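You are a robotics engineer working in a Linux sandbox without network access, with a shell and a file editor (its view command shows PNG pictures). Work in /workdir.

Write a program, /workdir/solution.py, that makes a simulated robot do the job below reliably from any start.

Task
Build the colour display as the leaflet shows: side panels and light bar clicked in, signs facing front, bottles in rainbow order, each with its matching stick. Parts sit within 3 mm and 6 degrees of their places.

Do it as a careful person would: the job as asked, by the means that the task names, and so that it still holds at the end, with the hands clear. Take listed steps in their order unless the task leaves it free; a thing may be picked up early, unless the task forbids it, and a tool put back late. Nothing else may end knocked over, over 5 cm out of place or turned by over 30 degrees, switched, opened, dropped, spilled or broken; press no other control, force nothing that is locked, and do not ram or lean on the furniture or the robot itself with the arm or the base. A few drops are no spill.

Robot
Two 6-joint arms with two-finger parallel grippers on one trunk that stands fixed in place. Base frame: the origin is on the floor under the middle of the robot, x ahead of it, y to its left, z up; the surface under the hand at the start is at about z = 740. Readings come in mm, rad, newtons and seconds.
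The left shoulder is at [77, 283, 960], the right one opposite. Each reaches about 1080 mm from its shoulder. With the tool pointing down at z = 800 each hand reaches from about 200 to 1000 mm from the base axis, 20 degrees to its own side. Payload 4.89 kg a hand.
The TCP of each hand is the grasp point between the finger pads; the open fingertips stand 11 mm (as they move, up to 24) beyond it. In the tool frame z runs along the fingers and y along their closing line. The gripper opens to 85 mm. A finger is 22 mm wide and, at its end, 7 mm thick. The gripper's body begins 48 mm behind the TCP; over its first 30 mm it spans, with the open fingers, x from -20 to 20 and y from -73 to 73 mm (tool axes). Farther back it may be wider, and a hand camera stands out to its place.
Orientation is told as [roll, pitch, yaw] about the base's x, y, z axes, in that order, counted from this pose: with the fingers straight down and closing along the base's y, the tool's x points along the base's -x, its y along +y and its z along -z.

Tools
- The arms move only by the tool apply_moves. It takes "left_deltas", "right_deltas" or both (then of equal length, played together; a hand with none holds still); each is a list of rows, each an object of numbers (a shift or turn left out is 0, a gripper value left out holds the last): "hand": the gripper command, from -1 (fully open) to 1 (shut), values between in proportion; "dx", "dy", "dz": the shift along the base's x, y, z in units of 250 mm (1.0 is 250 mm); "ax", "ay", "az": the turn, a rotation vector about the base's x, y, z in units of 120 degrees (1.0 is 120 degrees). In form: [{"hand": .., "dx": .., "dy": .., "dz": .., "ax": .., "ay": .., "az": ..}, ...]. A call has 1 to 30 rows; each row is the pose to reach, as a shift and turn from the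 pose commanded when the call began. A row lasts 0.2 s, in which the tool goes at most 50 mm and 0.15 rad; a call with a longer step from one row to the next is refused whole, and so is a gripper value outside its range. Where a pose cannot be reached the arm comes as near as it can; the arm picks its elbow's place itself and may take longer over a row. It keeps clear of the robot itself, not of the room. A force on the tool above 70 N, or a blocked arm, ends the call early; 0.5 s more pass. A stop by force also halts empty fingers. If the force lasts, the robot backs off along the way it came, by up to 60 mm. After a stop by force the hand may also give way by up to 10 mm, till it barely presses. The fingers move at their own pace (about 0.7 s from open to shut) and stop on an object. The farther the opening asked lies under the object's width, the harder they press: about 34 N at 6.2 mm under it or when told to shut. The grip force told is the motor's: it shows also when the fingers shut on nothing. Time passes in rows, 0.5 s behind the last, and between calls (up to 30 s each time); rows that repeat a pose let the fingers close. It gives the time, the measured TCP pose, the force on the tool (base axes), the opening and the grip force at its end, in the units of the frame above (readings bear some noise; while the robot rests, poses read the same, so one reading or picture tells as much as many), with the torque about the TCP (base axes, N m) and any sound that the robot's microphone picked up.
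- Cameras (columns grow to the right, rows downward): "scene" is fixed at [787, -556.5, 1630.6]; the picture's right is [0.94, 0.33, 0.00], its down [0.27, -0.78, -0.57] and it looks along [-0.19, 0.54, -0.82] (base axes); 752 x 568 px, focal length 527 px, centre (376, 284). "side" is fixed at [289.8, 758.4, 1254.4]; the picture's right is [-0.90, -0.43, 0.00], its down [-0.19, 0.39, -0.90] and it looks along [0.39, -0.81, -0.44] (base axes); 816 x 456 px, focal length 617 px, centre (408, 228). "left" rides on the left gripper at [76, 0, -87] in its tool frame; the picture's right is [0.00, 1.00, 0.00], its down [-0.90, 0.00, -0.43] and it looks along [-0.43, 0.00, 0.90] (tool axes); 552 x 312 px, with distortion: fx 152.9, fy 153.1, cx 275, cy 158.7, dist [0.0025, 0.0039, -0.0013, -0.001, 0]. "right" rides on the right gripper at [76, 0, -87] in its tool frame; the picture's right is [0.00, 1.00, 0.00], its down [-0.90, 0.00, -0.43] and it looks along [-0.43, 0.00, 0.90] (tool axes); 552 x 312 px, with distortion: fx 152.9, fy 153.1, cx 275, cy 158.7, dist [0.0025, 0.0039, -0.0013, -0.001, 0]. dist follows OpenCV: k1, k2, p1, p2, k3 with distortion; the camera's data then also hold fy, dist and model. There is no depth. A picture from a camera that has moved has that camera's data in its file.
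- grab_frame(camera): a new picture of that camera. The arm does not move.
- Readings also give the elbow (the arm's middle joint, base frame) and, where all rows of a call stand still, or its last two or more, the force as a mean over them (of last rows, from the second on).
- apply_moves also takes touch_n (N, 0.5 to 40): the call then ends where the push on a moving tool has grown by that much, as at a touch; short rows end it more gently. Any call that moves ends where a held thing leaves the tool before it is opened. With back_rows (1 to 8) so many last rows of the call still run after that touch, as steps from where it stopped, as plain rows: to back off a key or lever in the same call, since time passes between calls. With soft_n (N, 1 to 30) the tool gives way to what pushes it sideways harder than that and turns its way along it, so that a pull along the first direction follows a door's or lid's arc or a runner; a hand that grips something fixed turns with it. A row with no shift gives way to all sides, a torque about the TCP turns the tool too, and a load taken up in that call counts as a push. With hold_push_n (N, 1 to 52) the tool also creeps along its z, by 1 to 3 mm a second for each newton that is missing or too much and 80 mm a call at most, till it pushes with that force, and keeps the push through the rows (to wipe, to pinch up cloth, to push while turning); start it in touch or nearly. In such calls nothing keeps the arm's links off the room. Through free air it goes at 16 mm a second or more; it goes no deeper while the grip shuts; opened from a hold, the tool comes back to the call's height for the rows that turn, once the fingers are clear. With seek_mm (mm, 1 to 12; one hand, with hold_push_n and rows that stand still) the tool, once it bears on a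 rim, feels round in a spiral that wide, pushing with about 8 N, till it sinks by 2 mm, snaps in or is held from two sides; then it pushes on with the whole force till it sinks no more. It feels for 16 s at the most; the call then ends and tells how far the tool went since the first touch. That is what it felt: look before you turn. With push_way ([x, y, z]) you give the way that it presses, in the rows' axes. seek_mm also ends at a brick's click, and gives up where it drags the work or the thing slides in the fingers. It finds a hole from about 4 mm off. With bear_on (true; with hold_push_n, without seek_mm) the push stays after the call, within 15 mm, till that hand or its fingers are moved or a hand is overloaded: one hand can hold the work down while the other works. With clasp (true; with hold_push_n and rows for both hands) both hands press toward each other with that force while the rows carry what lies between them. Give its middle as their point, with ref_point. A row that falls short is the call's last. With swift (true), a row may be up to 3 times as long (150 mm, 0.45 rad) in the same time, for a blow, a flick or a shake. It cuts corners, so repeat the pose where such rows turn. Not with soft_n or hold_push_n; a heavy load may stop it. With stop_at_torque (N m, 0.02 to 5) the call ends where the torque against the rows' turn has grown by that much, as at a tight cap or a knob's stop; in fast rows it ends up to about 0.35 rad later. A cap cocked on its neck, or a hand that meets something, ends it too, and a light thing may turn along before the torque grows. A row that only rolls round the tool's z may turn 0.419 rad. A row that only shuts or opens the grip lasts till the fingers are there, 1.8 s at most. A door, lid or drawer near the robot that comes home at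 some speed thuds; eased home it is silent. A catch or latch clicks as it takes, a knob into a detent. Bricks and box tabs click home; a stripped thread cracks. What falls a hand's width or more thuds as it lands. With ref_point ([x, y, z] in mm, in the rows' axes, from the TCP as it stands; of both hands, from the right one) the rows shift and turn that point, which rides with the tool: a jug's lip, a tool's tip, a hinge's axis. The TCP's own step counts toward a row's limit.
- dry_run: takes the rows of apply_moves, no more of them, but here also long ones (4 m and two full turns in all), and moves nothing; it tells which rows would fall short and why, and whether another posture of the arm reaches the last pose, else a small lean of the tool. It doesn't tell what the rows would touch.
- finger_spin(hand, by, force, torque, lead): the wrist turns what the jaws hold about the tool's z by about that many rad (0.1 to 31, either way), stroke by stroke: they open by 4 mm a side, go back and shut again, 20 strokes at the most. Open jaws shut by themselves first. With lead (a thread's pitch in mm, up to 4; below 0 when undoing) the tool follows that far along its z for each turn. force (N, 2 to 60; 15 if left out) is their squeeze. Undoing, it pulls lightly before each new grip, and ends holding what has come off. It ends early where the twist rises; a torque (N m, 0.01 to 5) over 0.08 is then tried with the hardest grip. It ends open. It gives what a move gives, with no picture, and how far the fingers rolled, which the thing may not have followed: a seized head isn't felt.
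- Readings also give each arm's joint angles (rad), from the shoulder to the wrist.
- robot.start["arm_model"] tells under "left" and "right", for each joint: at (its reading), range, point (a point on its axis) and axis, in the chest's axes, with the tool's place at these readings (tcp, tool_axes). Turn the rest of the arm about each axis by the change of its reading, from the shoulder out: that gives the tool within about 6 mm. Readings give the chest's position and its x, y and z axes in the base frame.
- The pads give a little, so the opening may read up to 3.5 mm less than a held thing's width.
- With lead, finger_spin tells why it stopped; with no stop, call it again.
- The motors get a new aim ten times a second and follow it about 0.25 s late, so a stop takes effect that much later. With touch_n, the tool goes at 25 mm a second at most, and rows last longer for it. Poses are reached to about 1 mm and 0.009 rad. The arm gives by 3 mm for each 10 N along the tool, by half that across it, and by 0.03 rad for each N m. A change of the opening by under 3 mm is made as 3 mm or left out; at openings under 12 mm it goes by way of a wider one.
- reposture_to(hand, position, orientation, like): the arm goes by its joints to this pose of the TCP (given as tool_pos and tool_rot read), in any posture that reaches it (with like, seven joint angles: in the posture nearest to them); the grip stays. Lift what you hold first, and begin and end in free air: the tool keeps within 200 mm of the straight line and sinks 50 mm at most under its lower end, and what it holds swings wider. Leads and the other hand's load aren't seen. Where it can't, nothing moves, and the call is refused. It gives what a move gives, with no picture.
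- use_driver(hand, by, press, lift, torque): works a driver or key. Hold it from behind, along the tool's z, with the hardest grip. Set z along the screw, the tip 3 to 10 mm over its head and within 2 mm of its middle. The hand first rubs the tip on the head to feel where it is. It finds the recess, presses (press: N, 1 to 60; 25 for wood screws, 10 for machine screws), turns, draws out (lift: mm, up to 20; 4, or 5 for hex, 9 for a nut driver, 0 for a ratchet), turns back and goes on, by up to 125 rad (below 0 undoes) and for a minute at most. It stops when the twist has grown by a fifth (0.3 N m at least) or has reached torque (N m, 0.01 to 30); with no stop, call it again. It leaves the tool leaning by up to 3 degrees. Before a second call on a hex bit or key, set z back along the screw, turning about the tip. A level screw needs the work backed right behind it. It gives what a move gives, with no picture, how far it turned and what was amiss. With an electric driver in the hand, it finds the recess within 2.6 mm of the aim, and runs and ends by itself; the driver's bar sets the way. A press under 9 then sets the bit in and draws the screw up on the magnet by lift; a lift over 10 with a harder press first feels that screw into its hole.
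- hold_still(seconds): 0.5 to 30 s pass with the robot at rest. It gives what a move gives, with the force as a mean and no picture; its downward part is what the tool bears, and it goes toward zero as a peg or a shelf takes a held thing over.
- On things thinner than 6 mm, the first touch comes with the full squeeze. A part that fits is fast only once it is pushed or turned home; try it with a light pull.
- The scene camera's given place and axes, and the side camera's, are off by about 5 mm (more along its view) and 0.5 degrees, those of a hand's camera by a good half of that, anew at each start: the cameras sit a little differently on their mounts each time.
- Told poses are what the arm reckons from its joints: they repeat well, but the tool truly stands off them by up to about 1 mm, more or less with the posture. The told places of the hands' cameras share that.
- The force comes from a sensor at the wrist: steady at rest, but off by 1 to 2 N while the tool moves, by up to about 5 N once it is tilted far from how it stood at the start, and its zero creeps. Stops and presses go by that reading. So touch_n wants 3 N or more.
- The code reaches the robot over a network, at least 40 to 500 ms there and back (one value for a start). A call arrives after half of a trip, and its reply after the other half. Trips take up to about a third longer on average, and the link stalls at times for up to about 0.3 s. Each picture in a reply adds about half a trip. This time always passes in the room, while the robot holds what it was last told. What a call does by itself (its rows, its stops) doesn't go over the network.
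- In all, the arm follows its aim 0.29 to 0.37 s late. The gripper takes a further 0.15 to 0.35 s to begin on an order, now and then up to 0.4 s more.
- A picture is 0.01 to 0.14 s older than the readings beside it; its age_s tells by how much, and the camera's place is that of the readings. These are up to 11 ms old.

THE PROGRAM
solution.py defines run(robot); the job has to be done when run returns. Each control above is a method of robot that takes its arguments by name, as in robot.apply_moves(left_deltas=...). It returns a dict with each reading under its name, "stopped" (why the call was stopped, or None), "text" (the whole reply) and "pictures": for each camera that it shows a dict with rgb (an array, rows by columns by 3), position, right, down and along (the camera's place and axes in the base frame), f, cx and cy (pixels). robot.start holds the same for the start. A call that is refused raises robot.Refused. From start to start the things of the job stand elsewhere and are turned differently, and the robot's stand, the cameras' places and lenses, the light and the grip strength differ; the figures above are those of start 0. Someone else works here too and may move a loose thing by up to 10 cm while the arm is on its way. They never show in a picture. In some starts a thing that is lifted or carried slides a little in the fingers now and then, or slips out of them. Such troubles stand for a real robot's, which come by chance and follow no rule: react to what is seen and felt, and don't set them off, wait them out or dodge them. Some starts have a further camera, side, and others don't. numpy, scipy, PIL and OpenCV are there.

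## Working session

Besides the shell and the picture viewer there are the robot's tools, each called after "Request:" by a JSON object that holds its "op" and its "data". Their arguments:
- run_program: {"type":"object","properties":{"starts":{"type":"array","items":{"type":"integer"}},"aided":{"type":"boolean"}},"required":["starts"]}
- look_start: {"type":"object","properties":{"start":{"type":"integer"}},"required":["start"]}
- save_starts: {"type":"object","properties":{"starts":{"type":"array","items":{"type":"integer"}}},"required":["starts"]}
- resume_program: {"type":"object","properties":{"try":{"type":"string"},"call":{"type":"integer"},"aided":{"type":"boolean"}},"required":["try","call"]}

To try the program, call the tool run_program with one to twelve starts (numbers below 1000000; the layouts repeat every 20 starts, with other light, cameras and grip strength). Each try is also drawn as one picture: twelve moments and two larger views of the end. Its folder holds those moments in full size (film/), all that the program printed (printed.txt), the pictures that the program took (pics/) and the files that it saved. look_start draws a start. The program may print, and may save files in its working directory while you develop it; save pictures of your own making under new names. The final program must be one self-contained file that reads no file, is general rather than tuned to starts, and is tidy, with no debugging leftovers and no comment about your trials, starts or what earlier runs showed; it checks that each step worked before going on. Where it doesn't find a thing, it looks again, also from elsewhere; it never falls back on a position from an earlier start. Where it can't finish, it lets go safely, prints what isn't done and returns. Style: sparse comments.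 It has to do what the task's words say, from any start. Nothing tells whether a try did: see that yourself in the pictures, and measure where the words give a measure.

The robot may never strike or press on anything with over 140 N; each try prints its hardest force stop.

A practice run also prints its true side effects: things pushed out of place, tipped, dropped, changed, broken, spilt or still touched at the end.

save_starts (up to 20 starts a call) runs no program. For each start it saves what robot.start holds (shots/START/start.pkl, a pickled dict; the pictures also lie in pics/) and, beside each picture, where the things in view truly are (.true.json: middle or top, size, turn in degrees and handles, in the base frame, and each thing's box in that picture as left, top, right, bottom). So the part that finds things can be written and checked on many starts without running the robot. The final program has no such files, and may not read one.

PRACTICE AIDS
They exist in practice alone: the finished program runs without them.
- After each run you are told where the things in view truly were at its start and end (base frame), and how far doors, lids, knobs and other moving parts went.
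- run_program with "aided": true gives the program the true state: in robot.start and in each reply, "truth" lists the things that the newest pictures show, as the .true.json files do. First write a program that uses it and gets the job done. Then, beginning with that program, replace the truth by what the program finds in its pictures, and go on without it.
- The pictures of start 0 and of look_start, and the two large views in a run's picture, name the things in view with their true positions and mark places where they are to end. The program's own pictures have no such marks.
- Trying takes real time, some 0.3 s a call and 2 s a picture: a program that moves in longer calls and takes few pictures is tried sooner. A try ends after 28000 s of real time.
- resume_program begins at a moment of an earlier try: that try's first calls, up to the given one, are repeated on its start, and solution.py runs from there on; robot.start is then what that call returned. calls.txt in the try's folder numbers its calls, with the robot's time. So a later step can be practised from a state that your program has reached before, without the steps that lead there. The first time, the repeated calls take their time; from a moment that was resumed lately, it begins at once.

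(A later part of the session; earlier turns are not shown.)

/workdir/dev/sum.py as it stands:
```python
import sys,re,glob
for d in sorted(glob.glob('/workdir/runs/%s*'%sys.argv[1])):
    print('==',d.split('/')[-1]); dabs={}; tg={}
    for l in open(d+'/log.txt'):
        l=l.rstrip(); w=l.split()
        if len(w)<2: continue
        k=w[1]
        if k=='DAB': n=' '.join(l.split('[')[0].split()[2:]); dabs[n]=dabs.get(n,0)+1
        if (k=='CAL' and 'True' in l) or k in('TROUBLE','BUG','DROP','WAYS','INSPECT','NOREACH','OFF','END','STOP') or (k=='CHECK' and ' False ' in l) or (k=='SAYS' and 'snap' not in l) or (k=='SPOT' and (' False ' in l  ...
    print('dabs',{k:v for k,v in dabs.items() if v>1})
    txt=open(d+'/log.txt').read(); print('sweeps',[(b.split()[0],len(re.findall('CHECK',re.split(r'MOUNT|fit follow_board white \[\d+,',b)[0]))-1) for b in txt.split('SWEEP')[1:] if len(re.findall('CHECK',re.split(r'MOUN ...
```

Request:
{"op": "run_program", "data": {"starts": [40,41,42,43,44,46,47,49], "aided": true}}

```text
start 40: the program ran to its end; ended at 5550 s after 2240 calls; force stops 0; side effects: none; picture: runs/035_start40/film.png
truly, at the start (base frame, mm): upper display shelf middle [829.0, 0.0, 756.0], turned -90.0 degrees; header sign middle [845.0, -278.0, 809.0], turned -90.0 degrees; red tester bottle middle [707.0, 210.0, 784.0], turned -115.0 degrees; orange tester bottle middle [642.0, 290.0, 784.0], turned -78.0 degrees; yellow tester bottle middle [707.0, 265.0, 784.0], turned -91.0 degrees; red tester stick middle [630.0, -333.0, 788.0], turned -90.0 degrees; orange tester stick middle [680.0, -264.0, 788.0], turned -90.0 degrees; yellow tester stick middle [630.0, -195.0, 788.0], turned -90.0 degrees; green tester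 bottle middle [642.0, 345.0, 784.0], turned -104.0 degrees; blue tester bottle middle [707.0, 320.0, 784.0], turned -67.0 degrees; purple tester bottle middle [642.0, 185.0, 784.0], turned -80.0 degrees; pink tester bottle middle [642.0, 235.0, 784.0], turned -93.0 degrees; green tester stick middle [630.0, -287.0, 788.0], turned -90.0 degrees; blue tester stick middle [680.0, -218.0, 788.0], turned -90.0 degrees; purple tester stick middle [680.0, -310.0, 788.0], turned -90.0 degrees; pink tester stick middle [630.0, -241.0, 788.0], turned -90.0 degrees
truly, at the end (base frame, mm): upper display shelf middle [737.0, 0.0, 830.0], turned -90.0 degrees; header sign middle [743.0, -244.0, 767.0], turned -90.0 degrees; red tester bottle middle [728.0, 81.0, 863.0], turned -116.0 degrees; orange tester bottle middle [728.0, 12.0, 863.0], turned -78.0 degrees; yellow tester bottle middle [728.0, -59.0, 863.0], turned -92.0 degrees; red tester stick middle [729.0, 49.0, 868.0], turned -90.0 degrees; orange tester stick middle [729.0, -21.0, 868.0], turned -90.0 degrees; yellow tester stick middle [729.0, -91.0, 868.0], turned -90.0 degrees; green tester bottle middle [672.0, 117.0, 791.0], turned -104.0 degrees; blue tester bottle middle [672.0, 47.0, 791.0], turned -68.0 degrees; purple tester bottle middle [672.0, -23.0, 791.0], turned -80.0 degrees; pink tester bottle middle [671.0, -93.0, 791.0], turned -101.0 degrees; green tester stick middle [673.0, 84.0, 795.0], turned -90.0 degrees; blue tester stick middle [673.0, 14.0, 795.0], turned -90.0 degrees; purple tester stick middle [673.0, -56.0, 795.0], turned -90.0 degrees; pink tester stick middle [673.0, -126.0, 795.0], turned -90.0 degrees
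header sign: it left the fingers
header sign: it isn't to be seen
front sign: it isn't where it was
front sign: it isn't to be seen
Not done: header sign, front sign

start 41: the program ran to its end; ended at 974 s after 601 calls; force stops 0; side effects: none; picture: runs/035_start41/film.png
truly, at the start (base frame, mm): upper display shelf middle [829.0, -50.0, 756.0], turned -90.0 degrees; header sign middle [845.0, -328.0, 809.0], turned -90.0 degrees; red tester bottle middle [707.0, 160.0, 784.0], turned -115.0 degrees; orange tester bottle middle [642.0, 240.0, 784.0], turned -78.0 degrees; yellow tester bottle middle [707.0, 215.0, 784.0], turned -91.0 degrees; red tester stick middle [630.0, -383.0, 788.0], turned -90.0 degrees; orange tester stick middle [680.0, -314.0, 788.0], turned -90.0 degrees; yellow tester stick middle [630.0, -245.0, 788.0], turned -90.0 degrees; green tester bottle middle [642.0, 295.0, 784.0], turned -104.0 degrees; blue tester bottle middle [707.0, 270.0, 784.0], turned -67.0 degrees; purple tester bottle middle [642.0, 135.0, 784.0], turned -80.0 degrees; pink tester bottle middle [642.0, 185.0, 784.0], turned -93.0 degrees; green tester stick middle [630.0, -337.0, 788.0], turned -90.0 degrees; blue tester stick middle [680.0, -268.0, 788.0], turned -90.0 degrees; purple tester stick middle [680.0, -360.0, 788.0], turned -90.0 degrees; pink tester stick middle [630.0, -291.0, 788.0], turned -90.0 degrees
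truly, at the end (base frame, mm): upper display shelf middle [737.0, -50.0, 830.0], turned -90.0 degrees; header sign middle [755.0, -50.0, 885.0], turned -90.0 degrees; red tester bottle middle [728.0, 32.0, 863.0], turned -115.0 degrees; orange tester bottle middle [728.0, -38.0, 863.0], turned -78.0 degrees; yellow tester bottle middle [728.0, -109.0, 863.0], turned -92.0 degrees; red tester stick middle [729.0, -1.0, 868.0], turned -90.0 degrees; orange tester stick middle [729.0, -71.0, 868.0], turned -90.0 degrees; yellow tester stick middle [729.0, -141.0, 868.0], turned -90.0 degrees; green tester bottle middle [670.0, 66.0, 791.0], turned -104.0 degrees; blue tester bottle middle [671.0, -3.0, 791.0], turned -67.0 degrees; purple tester bottle middle [671.0, -73.0, 791.0], turned -80.0 degrees; pink tester bottle middle [671.0, -143.0, 791.0], turned -94.0 degrees; green tester stick middle [672.0, 34.0, 795.0], turned -90.0 degrees; blue tester stick middle [672.0, -36.0, 795.0], turned -90.0 degrees; purple tester stick middle [672.0, -106.0, 795.0], turned -90.0 degrees; pink tester stick middle [673.0, -176.0, 795.0], turned -90.0 degrees
The display is built.

start 42: the program ran to its end; ended at 1239 s after 578 calls; force stops 0; side effects: none; picture: runs/035_start42/film.png
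truly, at the start (base frame, mm): upper display shelf middle [836.0, 83.0, 756.0], turned 78.0 degrees; header sign middle [845.0, -228.0, 809.0], turned -90.0 degrees; red tester bottle middle [707.0, 260.0, 784.0], turned -115.0 degrees; orange tester bottle middle [642.0, 340.0, 784.0], turned -78.0 degrees; yellow tester bottle middle [707.0, 315.0, 784.0], turned -91.0 degrees; red tester stick middle [630.0, -283.0, 788.0], turned -90.0 degrees; orange tester stick middle [680.0, -214.0, 788.0], turned -90.0 degrees; yellow tester stick middle [630.0, -145.0, 788.0], turned -90.0 degrees; green tester bottle middle [642.0, 395.0, 784.0], turned -104.0 degrees; blue tester bottle middle [707.0, 370.0, 784.0], turned -67.0 degrees; purple tester bottle middle [642.0, 235.0, 784.0], turned -80.0 degrees; pink tester bottle middle [642.0, 285.0, 784.0], turned -93.0 degrees; green tester stick middle [630.0, -237.0, 788.0], turned -90.0 degrees; blue tester stick middle [680.0, -168.0, 788.0], turned -90.0 degrees; purple tester stick middle [680.0, -260.0, 788.0], turned -90.0 degrees; pink tester stick middle [630.0, -191.0, 788.0], turned -90.0 degrees
truly, at the end (base frame, mm): upper display shelf middle [737.0, 50.0, 830.0], turned -90.0 degrees; header sign middle [756.0, 50.0, 885.0], turned -90.0 degrees; red tester bottle middle [729.0, 132.0, 863.0], turned -116.0 degrees; orange tester bottle middle [729.0, 62.0, 863.0], turned -78.0 degrees; yellow tester bottle middle [729.0, -8.0, 863.0], turned -91.0 degrees; red tester stick middle [730.0, 99.0, 868.0], turned -90.0 degrees; orange tester stick middle [730.0, 29.0, 868.0], turned -90.0 degrees; yellow tester stick middle [729.0, -41.0, 868.0], turned -88.0 degrees; green tester bottle middle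 [672.0, 166.0, 791.0], turned -105.0 degrees; blue tester bottle middle [672.0, 97.0, 791.0], turned -67.0 degrees; purple tester bottle middle [671.0, 27.0, 791.0], turned -80.0 degrees; pink tester bottle middle [672.0, -43.0, 791.0], turned -93.0 degrees; green tester stick middle [673.0, 134.0, 795.0], turned -90.0 degrees; blue tester stick middle [673.0, 64.0, 795.0], turned -90.0 degrees; purple tester stick middle [673.0, -6.0, 795.0], turned -90.0 degrees; pink tester stick middle [673.0, -76.0, 795.0], turned -90.0 degrees
The display is built.

start 43: the program ran to its end; ended at 1107 s after 645 calls; force stops 0; side effects: none; picture: runs/035_start43/film.png
truly, at the start (base frame, mm): upper display shelf middle [779.0, -50.0, 756.0], turned -90.0 degrees; header sign middle [795.0, -328.0, 809.0], turned -90.0 degrees; red tester bottle middle [657.0, 160.0, 784.0], turned -115.0 degrees; orange tester bottle middle [592.0, 240.0, 784.0], turned -78.0 degrees; yellow tester bottle middle [657.0, 215.0, 784.0], turned -91.0 degrees; red tester stick middle [580.0, -383.0, 788.0], turned -90.0 degrees; orange tester stick middle [630.0, -314.0, 788.0], turned -90.0 degrees; yellow tester stick middle [580.0, -245.0, 788.0], turned -90.0 degrees; green tester bottle middle [592.0, 295.0, 784.0], turned -104.0 degrees; blue tester bottle middle [657.0, 270.0, 784.0], turned -67.0 degrees; purple tester bottle middle [592.0, 135.0, 784.0], turned -80.0 degrees; pink tester bottle middle [592.0, 185.0, 784.0], turned -93.0 degrees; green tester stick middle [580.0, -337.0, 788.0], turned -90.0 degrees; blue tester stick middle [630.0, -268.0, 788.0], turned -90.0 degrees; purple tester stick middle [630.0, -360.0, 788.0], turned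 -90.0 degrees; pink tester stick middle [580.0, -291.0, 788.0], turned -90.0 degrees
truly, at the end (base frame, mm): upper display shelf middle [687.0, -50.0, 830.0], turned -90.0 degrees; header sign middle [706.0, -50.0, 885.0], turned -90.0 degrees; red tester bottle middle [677.0, 33.0, 863.0], turned -115.0 degrees; orange tester bottle middle [678.0, -38.0, 863.0], turned -78.0 degrees; yellow tester bottle middle [679.0, -108.0, 863.0], turned -91.0 degrees; red tester stick middle [679.0, -1.0, 868.0], turned -90.0 degrees; orange tester stick middle [679.0, -71.0, 868.0], turned -90.0 degrees; yellow tester stick middle [680.0, -141.0, 868.0], turned -90.0 degrees; green tester bottle middle [621.0, 68.0, 791.0], turned -104.0 degrees; blue tester bottle middle [621.0, -2.0, 791.0], turned -67.0 degrees; purple tester bottle middle [621.0, -73.0, 791.0], turned -80.0 degrees; pink tester bottle middle [621.0, -143.0, 791.0], turned -96.0 degrees; green tester stick middle [622.0, 34.0, 795.0], turned -90.0 degrees; blue tester stick middle [623.0, -36.0, 795.0], turned -90.0 degrees; purple tester stick middle [622.0, -106.0, 795.0], turned -90.0 degrees; pink tester stick middle [622.0, -176.0, 795.0], turned -90.0 degrees
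The display is built.

start 44: the program ran to its end; ended at 1252 s after 623 calls; force stops 0; side effects: none; picture: runs/035_start44/film.png
truly, at the start (base frame, mm): upper display shelf middle [679.0, -100.0, 756.0], turned -90.0 degrees; header sign middle [695.0, -378.0, 809.0], turned -90.0 degrees; red tester bottle middle [557.0, 110.0, 784.0], turned -115.0 degrees; orange tester bottle middle [492.0, 190.0, 784.0], turned -78.0 degrees; yellow tester bottle middle [557.0, 165.0, 784.0], turned -91.0 degrees; red tester stick middle [480.0, -433.0, 788.0], turned -90.0 degrees; orange tester stick middle [530.0, -364.0, 788.0], turned -90.0 degrees; yellow tester stick middle [480.0, -295.0, 788.0], turned -90.0 degrees; green tester bottle middle [492.0, 245.0, 784.0], turned -104.0 degrees; blue tester bottle middle [557.0, 220.0, 784.0], turned -67.0 degrees; purple tester bottle middle [492.0, 85.0, 784.0], turned -80.0 degrees; pink tester bottle middle [492.0, 135.0, 784.0], turned -93.0 degrees; green tester stick middle [480.0, -387.0, 788.0], turned -90.0 degrees; blue tester stick middle [530.0, -318.0, 788.0], turned -90.0 degrees; purple tester stick middle [530.0, -410.0, 788.0], turned -90.0 degrees; pink tester stick middle [480.0, -341.0, 788.0], turned -90.0 degrees
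truly, at the end (base frame, mm): upper display shelf middle [587.0, -100.0, 830.0], turned -90.0 degrees; header sign middle [606.0, -100.0, 885.0], turned -90.0 degrees; red tester bottle middle [579.0, -18.0, 863.0], turned -116.0 degrees; orange tester bottle middle [578.0, -88.0, 863.0], turned -77.0 degrees; yellow tester bottle middle [578.0, -158.0, 863.0], turned -91.0 degrees; red tester stick middle [580.0, -51.0, 868.0], turned -90.0 degrees; orange tester stick middle [580.0, -121.0, 868.0], turned -90.0 degrees; yellow tester stick middle [580.0, -191.0, 868.0], turned -90.0 degrees; green tester bottle middle [521.0, 16.0, 791.0], turned -103.0 degrees; blue tester bottle middle [522.0, -53.0, 791.0], turned -68.0 degrees; purple tester bottle middle [521.0, -122.0, 791.0], turned -80.0 degrees; pink tester bottle middle [522.0, -193.0, 791.0], turned -92.0 degrees; green tester stick middle [523.0, -16.0, 795.0], turned -90.0 degrees; blue tester stick middle [523.0, -86.0, 795.0], turned -90.0 degrees; purple tester stick middle [523.0, -156.0, 795.0], turned -90.0 degrees; pink tester stick middle [523.0, -226.0, 795.0], turned -90.0 degrees
The display is built.

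start 46: the program ran to its end; ended at 976 s after 528 calls; force stops 0; side effects: none; picture: runs/035_start46/film.png
truly, at the start (base frame, mm): upper display shelf middle [729.0, -150.0, 756.0], turned -90.0 degrees; header sign middle [745.0, -428.0, 809.0], turned -90.0 degrees; red tester bottle middle [607.0, 60.0, 784.0], turned -115.0 degrees; orange tester bottle middle [542.0, 140.0, 784.0], turned -78.0 degrees; yellow tester bottle middle [607.0, 115.0, 784.0], turned -91.0 degrees; red tester stick middle [531.0, -483.0, 788.0], turned -90.0 degrees; orange tester stick middle [580.0, -414.0, 788.0], turned -90.0 degrees; yellow tester stick middle [530.0, -345.0, 788.0], turned -90.0 degrees; green tester bottle middle [542.0, 195.0, 784.0], turned -104.0 degrees; blue tester bottle middle [607.0, 170.0, 784.0], turned -67.0 degrees; purple tester bottle middle [542.0, 35.0, 784.0], turned -80.0 degrees; pink tester bottle middle [542.0, 85.0, 784.0], turned -93.0 degrees; green tester stick middle [531.0, -437.0, 788.0], turned -90.0 degrees; blue tester stick middle [580.0, -368.0, 788.0], turned -90.0 degrees; purple tester stick middle [581.0, -460.0, 788.0], turned -90.0 degrees; pink tester stick middle [530.0, -391.0, 788.0], turned -90.0 degrees
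truly, at the end (base frame, mm): upper display shelf middle [637.0, -149.0, 830.0], turned -90.0 degrees; header sign middle [656.0, -150.0, 885.0], turned -90.0 degrees; red tester bottle middle [628.0, -68.0, 863.0], turned -114.0 degrees; orange tester bottle middle [628.0, -138.0, 863.0], turned -78.0 degrees; yellow tester bottle middle [627.0, -208.0, 863.0], turned -91.0 degrees; red tester stick middle [629.0, -101.0, 868.0], turned -90.0 degrees; orange tester stick middle [629.0, -171.0, 868.0], turned -90.0 degrees; yellow tester stick middle [629.0, -241.0, 868.0], turned -90.0 degrees; green tester bottle middle [571.0, -34.0, 791.0], turned -104.0 degrees; blue tester bottle middle [571.0, -103.0, 791.0], turned -67.0 degrees; purple tester bottle middle [571.0, -173.0, 791.0], turned -80.0 degrees; pink tester bottle middle [572.0, -243.0, 791.0], turned -92.0 degrees; green tester stick middle [572.0, -66.0, 795.0], turned -90.0 degrees; blue tester stick middle [572.0, -136.0, 795.0], turned -90.0 degrees; purple tester stick middle [572.0, -206.0, 795.0], turned -90.0 degrees; pink tester stick middle [573.0, -276.0, 795.0], turned -90.0 degrees
The display is built.

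start 47: the program ran to its end; ended at 3555 s after 1626 calls; force stops 0; side effects: none; picture: runs/035_start47/film.png
truly, at the start (base frame, mm): upper display shelf middle [779.0, 0.0, 756.0], turned -90.0 degrees; header sign middle [795.0, -278.0, 809.0], turned -90.0 degrees; red tester bottle middle [657.0, 210.0, 784.0], turned -115.0 degrees; orange tester bottle middle [592.0, 290.0, 784.0], turned -78.0 degrees; yellow tester bottle middle [657.0, 265.0, 784.0], turned -91.0 degrees; red tester stick middle [580.0, -333.0, 788.0], turned -90.0 degrees; orange tester stick middle [630.0, -264.0, 788.0], turned -90.0 degrees; yellow tester stick middle [580.0, -195.0, 788.0], turned -90.0 degrees; green tester bottle middle [592.0, 345.0, 784.0], turned -104.0 degrees; blue tester bottle middle [657.0, 320.0, 784.0], turned -67.0 degrees; purple tester bottle middle [592.0, 185.0, 784.0], turned -80.0 degrees; pink tester bottle middle [592.0, 235.0, 784.0], turned -93.0 degrees; green tester stick middle [580.0, -287.0, 788.0], turned -90.0 degrees; blue tester stick middle [630.0, -218.0, 788.0], turned -90.0 degrees; purple tester stick middle [630.0, -310.0, 788.0], turned -90.0 degrees; pink tester stick middle [580.0, -241.0, 788.0], turned -90.0 degrees
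truly, at the end (base frame, mm): upper display shelf middle [686.0, 0.0, 830.0], turned -90.0 degrees; header sign middle [777.0, -136.0, 758.0], turned -88.0 degrees; red tester bottle middle [677.0, 83.0, 863.0], turned -115.0 degrees; orange tester bottle middle [677.0, 12.0, 863.0], turned -79.0 degrees; yellow tester bottle middle [676.0, -58.0, 863.0], turned -91.0 degrees; red tester stick middle [678.0, 50.0, 868.0], turned -90.0 degrees; orange tester stick middle [678.0, -21.0, 868.0], turned -90.0 degrees; yellow tester stick middle [678.0, -91.0, 868.0], turned -90.0 degrees; green tester bottle middle [621.0, 117.0, 791.0], turned -105.0 degrees; blue tester bottle middle [621.0, 47.0, 791.0], turned -67.0 degrees; purple tester bottle middle [620.0, -23.0, 791.0], turned -80.0 degrees; pink tester bottle middle [620.0, -93.0, 791.0], turned -93.0 degrees; green tester stick middle [622.0, 84.0, 795.0], turned -90.0 degrees; blue tester stick middle [622.0, 14.0, 795.0], turned -90.0 degrees; purple tester stick middle [621.0, -56.0, 795.0], turned -90.0 degrees; pink tester stick middle [621.0, -126.0, 795.0], turned -90.0 degrees
shelf: it left the fingers
header sign: it left the fingers
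header sign: it isn't to be seen
header sign: it had to be drawn to where there is more room
Not done: header sign

start 49: the program ran to its end; ended at 993 s after 610 calls; force stops 0; side effects: none; picture: runs/035_start49/film.png
truly, at the start (base frame, mm): upper display shelf middle [829.0, -150.0, 756.0], turned -90.0 degrees; header sign middle [845.0, -428.0, 809.0], turned -90.0 degrees; red tester bottle middle [707.0, 60.0, 784.0], turned -115.0 degrees; orange tester bottle middle [642.0, 140.0, 784.0], turned -78.0 degrees; yellow tester bottle middle [707.0, 115.0, 784.0], turned -91.0 degrees; red tester stick middle [631.0, -483.0, 788.0], turned -90.0 degrees; orange tester stick middle [680.0, -414.0, 788.0], turned -90.0 degrees; yellow tester stick middle [630.0, -345.0, 788.0], turned -90.0 degrees; green tester bottle middle [642.0, 195.0, 784.0], turned -104.0 degrees; blue tester bottle middle [707.0, 170.0, 784.0], turned -67.0 degrees; purple tester bottle middle [642.0, 35.0, 784.0], turned -80.0 degrees; pink tester bottle middle [642.0, 85.0, 784.0], turned -93.0 degrees; green tester stick middle [631.0, -437.0, 788.0], turned -90.0 degrees; blue tester stick middle [680.0, -368.0, 788.0], turned -90.0 degrees; purple tester stick middle [681.0, -460.0, 788.0], turned -90.0 degrees; pink tester stick middle [630.0, -391.0, 788.0], turned -90.0 degrees
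truly, at the end (base frame, mm): upper display shelf middle [735.0, -151.0, 830.0], turned -89.0 degrees; header sign middle [755.0, -150.0, 885.0], turned -89.0 degrees; red tester bottle middle [726.0, -69.0, 863.0], turned -114.0 degrees; orange tester bottle middle [727.0, -138.0, 863.0], turned -77.0 degrees; yellow tester bottle middle [727.0, -208.0, 863.0], turned -90.0 degrees; red tester stick middle [727.0, -102.0, 868.0], turned -89.0 degrees; orange tester stick middle [729.0, -172.0, 868.0], turned -89.0 degrees; yellow tester stick middle [729.0, -242.0, 868.0], turned -89.0 degrees; green tester bottle middle [668.0, -35.0, 791.0], turned -104.0 degrees; blue tester bottle middle [669.0, -104.0, 791.0], turned -66.0 degrees; purple tester bottle middle [670.0, -173.0, 791.0], turned -79.0 degrees; pink tester bottle middle [671.0, -244.0, 791.0], turned -93.0 degrees; green tester stick middle [670.0, -67.0, 795.0], turned -89.0 degrees; blue tester stick middle [671.0, -137.0, 795.0], turned -89.0 degrees; purple tester stick middle [672.0, -207.0, 795.0], turned -89.0 degrees; pink tester stick middle [672.0, -277.0, 795.0], turned -89.0 degrees
The display is built.
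```

```bash
cd /workdir; python3 dev/sum.py 035 | cut -c1-150 | head -120
```

```text
== 035_start40
259 STOP right [-0.2 -0.1 1.4] [ 0.29 0.4 12.42]
334 SAYS right stopped in row 7 (right hand): the held thing left the tool; the commanded pose is now the measured one
334 TROUBLE Failed: it left the fingers ['attempt', 'safe', 'mount', 'put', 'travel', 'follow', 'play', 'read']
350 SPOT header sign False [ 115.3 -171.8 51.8 -0.1 -0.9 0.1] ERR [68.9 72.4 91.3] tilt 106/0.9
433 SPOT header sign False [ 115.3 -171.8 51.8 -0.1 -0.9 0.1] ERR [68.9 72.4 91.3] tilt 106/0.9
433 TROUBLE Failed: it isn't to be seen ['attempt', 'safe', 'mount', 'seek']
477 SPOT header sign False [ 115.6 -172.1 51.8 -0.1 -0.9 0.1] ERR [68.9 72.4 91.3] tilt 106/0.9
558 SPOT header sign False [ 115.6 -172.1 51.8 -0.1 -0.9 0.1] ERR [68.9 72.4 91.3] tilt 106/0.9
558 TROUBLE Failed: it isn't to be seen ['attempt', 'safe', 'mount', 'seek']
602 SPOT header sign False [ 115.5 -172. 51.7 -0.1 -0.9 0.1] ERR [68.9 72.4 91.3] tilt 106/0.9
683 SPOT header sign False [ 115.5 -172. 51.7 -0.1 -0.9 0.1] ERR [68.9 72.4 91.3] tilt 106/0.9
683 TROUBLE Failed: it isn't to be seen ['attempt', 'safe', 'mount', 'seek']
727 SPOT header sign False [ 115.6 -172.2 51.6 -0.1 -0.9 0.1] ERR [68.9 72.4 91.3] tilt 106/0.9
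809 SPOT header sign False [ 115.6 -172.2 51.6 -0.1 -0.9 0.1] ERR [68.9 72.4 91.3] tilt 106/0.9
809 TROUBLE Failed: it isn't to be seen ['attempt', 'safe', 'mount', 'seek']
853 SPOT header sign False [ 115.6 -172. 51.8 -0.1 -0.9 0.1] ERR [68.9 72.4 91.3] tilt 106/0.9
935 SPOT header sign False [ 115.6 -172. 51.8 -0.1 -0.9 0.1] ERR [68.9 72.4 91.3] tilt 106/0.9
935 TROUBLE Failed: it isn't to be seen ['attempt', 'safe', 'mount', 'seek']
979 SPOT header sign False [ 115.4 -172.2 51.8 -0.1 -0.9 0.1] ERR [68.9 72.4 91.3] tilt 106/0.9
1060 SPOT header sign False [ 115.4 -172.2 51.8 -0.1 -0.9 0.1] ERR [68.9 72.4 91.3] tilt 106/0.9
1060 TROUBLE Failed: it isn't to be seen ['attempt', 'safe', 'mount', 'seek']
1811 TROUBLE Failed: it isn't where it was ['attempt', 'safe', 'mount', 'take', 'take_fallen']
1826 SPOT front sign False [ 92.2 -276.2 2.9 -0.4 -4.4 -0.8]
1901 SPOT front sign False [ 92.2 -276.2 2.9 -0.4 -4.4 -0.8]
1901 TROUBLE Failed: it isn't to be seen ['attempt', 'safe', 'mount', 'seek']
1920 SPOT front sign False [ 91.9 -276.3 2.9 -0.4 -4.4 -0.8]
1995 SPOT front sign False [ 91.9 -276.3 2.9 -0.4 -4.4 -0.8]
1995 TROUBLE Failed: it isn't to be seen ['attempt', 'safe', 'mount', 'seek']
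2014 SPOT front sign False [ 91.9 -276.4 2.9 -0.4 -4.4 -0.8]
2089 SPOT front sign False [ 91.9 -276.4 2.9 -0.4 -4.4 -0.8]
2089 TROUBLE Failed: it isn't to be seen ['attempt', 'safe', 'mount', 'seek']
2107 SPOT front sign False [ 92.1 -276.3 3. -0.4 -4.4 -0.8]
2181 SPOT front sign False [ 92.1 -276.3 3. -0.4 -4.4 -0.8]
2181 TROUBLE Failed: it isn't to be seen ['attempt', 'safe', 'mount', 'seek']
2200 SPOT front sign False [ 92. -276.6 3. -0.4 -4.4 -0.8]
2274 SPOT front sign False [ 92. -276.6 3. -0.4 -4.4 -0.8]
2274 TROUBLE Failed: it isn't to be seen ['attempt', 'safe', 'mount', 'seek']
2293 SPOT front sign False [ 92. -276.6 3. -0.4 -4.4 -0.8]
2368 SPOT front sign False [ 92. -276.6 3. -0.4 -4.4 -0.8]
2368 TROUBLE Failed: it isn't to be seen ['attempt', 'safe', 'mount', 'seek']
2414 SPOT header sign False [ 115.4 -171.5 51.2 -0.1 -0.9 0.1] ERR [68.9 72.4 91.3] tilt 106/0.9
2496 SPOT header sign False [ 115.4 -171.5 51.2 -0.1 -0.9 0.1] ERR [68.9 72.4 91.3] tilt 106/0.9
2496 TROUBLE Failed: it isn't to be seen ['attempt', 'safe', 'mount', 'seek']
2540 SPOT header sign False [ 115.3 -172. 51.1 -0.1 -0.9 0.1] ERR [68.9 72.4 91.3] tilt 106/0.9
2622 SPOT header sign False [ 115.3 -172. 51.1 -0.1 -0.9 0.1] ERR [68.9 72.4 91.3] tilt 106/0.9
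2622 TROUBLE Failed: it isn't to be seen ['attempt', 'safe', 'mount', 'seek']
2666 SPOT header sign False [ 115.1 -171.8 51.1 -0.1 -0.9 0.1] ERR [68.9 72.4 91.3] tilt 106/0.9
2747 SPOT header sign False [ 115.1 -171.8 51.1 -0.1 -0.9 0.1] ERR [68.9 72.4 91.3] tilt 106/0.9
2747 TROUBLE Failed: it isn't to be seen ['attempt', 'safe', 'mount', 'seek']
2792 SPOT header sign False [ 115.3 -171.9 51. -0.1 -0.9 0.1] ERR [68.9 72.4 91.3] tilt 106/0.9
2873 SPOT header sign False [ 115.3 -171.9 51. -0.1 -0.9 0.1] ERR [68.9 72.4 91.3] tilt 106/0.9
2873 TROUBLE Failed: it isn't to be seen ['attempt', 'safe', 'mount', 'seek']
2917 SPOT header sign False [ 115.2 -171.7 51. -0.1 -0.9 0.2] ERR [68.9 72.4 91.3] tilt 106/0.9
2999 SPOT header sign False [ 115.2 -171.7 51. -0.1 -0.9 0.2] ERR [68.9 72.4 91.3] tilt 106/0.9
2999 TROUBLE Failed: it isn't to be seen ['attempt', 'safe', 'mount', 'seek']
3038 SPOT header sign False [ 115.3 -171.7 51.1 -0.1 -0.9 0.2] ERR [68.9 72.4 91.3] tilt 106/0.9
3119 SPOT header sign False [ 115.3 -171.7 51.1 -0.1 -0.9 0.2] ERR [68.9 72.4 91.3] tilt 106/0.9
3119 TROUBLE Failed: it isn't to be seen ['attempt', 'safe', 'mount', 'seek']
3161 SPOT header sign False [ 115.2 -171.4 51.1 -0.1 -0.9 0.2] ERR [68.9 72.4 91.3] tilt 106/0.9
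3242 SPOT header sign False [ 115.2 -171.4 51.1 -0.1 -0.9 0.2] ERR [68.9 72.4 91.3] tilt 106/0.9
3242 TROUBLE Failed: it isn't to be seen ['attempt', 'safe', 'mount', 'seek']
3286 SPOT front sign False [ 92.3 -276.2 2.6 -0.4 -4.4 -0.7]
3361 SPOT front sign False [ 92.3 -276.2 2.6 -0.4 -4.4 -0.7]
3361 TROUBLE Failed: it isn't to be seen ['attempt', 'safe', 'mount', 'seek']
3380 SPOT front sign False [ 92.5 -276.6 2.7 -0.4 -4.4 -0.7]
3453 SPOT front sign False [ 92.5 -276.6 2.7 -0.4 -4.4 -0.7]
3453 TROUBLE Failed: it isn't to be seen ['attempt', 'safe', 'mount', 'seek']
3472 SPOT front sign False [ 92.4 -276.3 2.7 -0.4 -4.4 -0.7]
3546 SPOT front sign False [ 92.4 -276.3 2.7 -0.4 -4.4 -0.7]
3546 TROUBLE Failed: it isn't to be seen ['attempt', 'safe', 'mount', 'seek']
3565 SPOT front sign False [ 92.3 -276.6 2.7 -0.4 -4.4 -0.7]
3639 SPOT front sign False [ 92.3 -276.6 2.7 -0.4 -4.4 -0.7]
3639 TROUBLE Failed: it isn't to be seen ['attempt', 'safe', 'mount', 'seek']
3657 SPOT front sign False [ 92.3 -276.4 2.7 -0.4 -4.4 -0.7]
3731 SPOT front sign False [ 92.3 -276.4 2.7 -0.4 -4.4 -0.7]
3731 TROUBLE Failed: it isn't to be seen ['attempt', 'safe', 'mount', 'seek']
3750 SPOT front sign False [ 92.3 -276.2 2.8 -0.4 -4.4 -0.7]
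3823 SPOT front sign False [ 92.3 -276.2 2.8 -0.4 -4.4 -0.7]
3823 TROUBLE Failed: it isn't to be seen ['attempt', 'safe', 'mount', 'seek']
3842 SPOT front sign False [ 92. -276.4 2.8 -0.4 -4.4 -0.7]
3915 SPOT front sign False [ 92. -276.4 2.8 -0.4 -4.4 -0.7]
3915 TROUBLE Failed: it isn't to be seen ['attempt', 'safe', 'mount', 'seek']
3987 SPOT header sign False [ 115.4 -172.1 51.2 -0.1 -0.9 0.1] ERR [68.9 72.4 91.3] tilt 106/0.9
4069 SPOT header sign False [ 115.4 -172.1 51.2 -0.1 -0.9 0.1] ERR [68.9 72.4 91.3] tilt 106/0.9
4069 TROUBLE Failed: it isn't to be seen ['attempt', 'safe', 'mount', 'seek']
4113 SPOT header sign False [ 115.5 -171.7 51.1 -0.1 -0.9 0.1] ERR [68.9 72.4 91.3] tilt 106/0.9
4195 SPOT header sign False [ 115.5 -171.7 51.1 -0.1 -0.9 0.1] ERR [68.9 72.4 91.3] tilt 106/0.9
4195 TROUBLE Failed: it isn't to be seen ['attempt', 'safe', 'mount', 'seek']
4239 SPOT header sign False [ 115.2 -171.6 51.1 -0.1 -0.9 0.1] ERR [68.9 72.4 91.3] tilt 106/0.9
4321 SPOT header sign False [ 115.2 -171.6 51.1 -0.1 -0.9 0.1] ERR [68.9 72.4 91.3] tilt 106/0.9
4321 TROUBLE Failed: it isn't to be seen ['attempt', 'safe', 'mount', 'seek']
4366 SPOT header sign False [ 115.1 -171.8 51.1 -0.1 -0.9 0.1] ERR [68.9 72.4 91.3] tilt 106/0.9
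4449 SPOT header sign False [ 115.1 -171.8 51.1 -0.1 -0.9 0.1] ERR [68.9 72.4 91.3] tilt 106/0.9
4449 TROUBLE Failed: it isn't to be seen ['attempt', 'safe', 'mount', 'seek']
4493 SPOT header sign False [ 115.5 -171.9 51.1 -0.1 -0.9 0.2] ERR [68.9 72.4 91.3] tilt 106/0.9
4575 SPOT header sign False [ 115.5 -171.9 51.1 -0.1 -0.9 0.2] ERR [68.9 72.4 91.3] tilt 106/0.9
4575 TROUBLE Failed: it isn't to be seen ['attempt', 'safe', 'mount', 'seek']
4620 SPOT header sign False [ 115.6 -171.9 51. -0.1 -0.9 0.2] ERR [68.9 72.4 91.3] tilt 106/0.9
4702 SPOT header sign False [ 115.6 -171.9 51. -0.1 -0.9 0.2] ERR [68.9 72.4 91.3] tilt 106/0.9
4702 TROUBLE Failed: it isn't to be seen ['attempt', 'safe', 'mount', 'seek']
4746 SPOT header sign False [ 115.2 -171.8 50.9 -0.1 -0.9 0.2] ERR [68.9 72.4 91.3] tilt 106/0.9
4829 SPOT header sign False [ 115.2 -171.8 50.9 -0.1 -0.9 0.2] ERR [68.9 72.4 91.3] tilt 106/0.9
4829 TROUBLE Failed: it isn't to be seen ['attempt', 'safe', 'mount', 'seek']
4874 SPOT front sign False [ 92.3 -276.4 2.5 -0.4 -4.4 -0.7]
4948 SPOT front sign False [ 92.3 -276.4 2.5 -0.4 -4.4 -0.7]
4948 TROUBLE Failed: it isn't to be seen ['attempt', 'safe', 'mount', 'seek']
4967 SPOT front sign False [ 92.5 -276.1 2.5 -0.4 -4.4 -0.7]
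5042 SPOT front sign False [ 92.5 -276.1 2.5 -0.4 -4.4 -0.7]
5042 TROUBLE Failed: it isn't to be seen ['attempt', 'safe', 'mount', 'seek']
5061 SPOT front sign False [ 92.5 -276.2 2.5 -0.4 -4.4 -0.7]
5135 SPOT front sign False [ 92.5 -276.2 2.5 -0.4 -4.4 -0.7]
5135 TROUBLE Failed: it isn't to be seen ['attempt', 'safe', 'mount', 'seek']
5154 SPOT front sign False [ 92.5 -276.2 2.5 -0.4 -4.4 -0.7]
5228 SPOT front sign False [ 92.5 -276.2 2.5 -0.4 -4.4 -0.7]
5228 TROUBLE Failed: it isn't to be seen ['attempt', 'safe', 'mount', 'seek']
5247 SPOT front sign False [ 92.3 -276.3 2.6 -0.4 -4.4 -0.7]
5321 SPOT front sign False [ 92.3 -276.3 2.6 -0.4 -4.4 -0.7]
5321 TROUBLE Failed: it isn't to be seen ['attempt', 'safe', 'mount', 'seek']
5340 SPOT front sign False [ 92.3 -276.4 2.6 -0.4 -4.4 -0.7]
```

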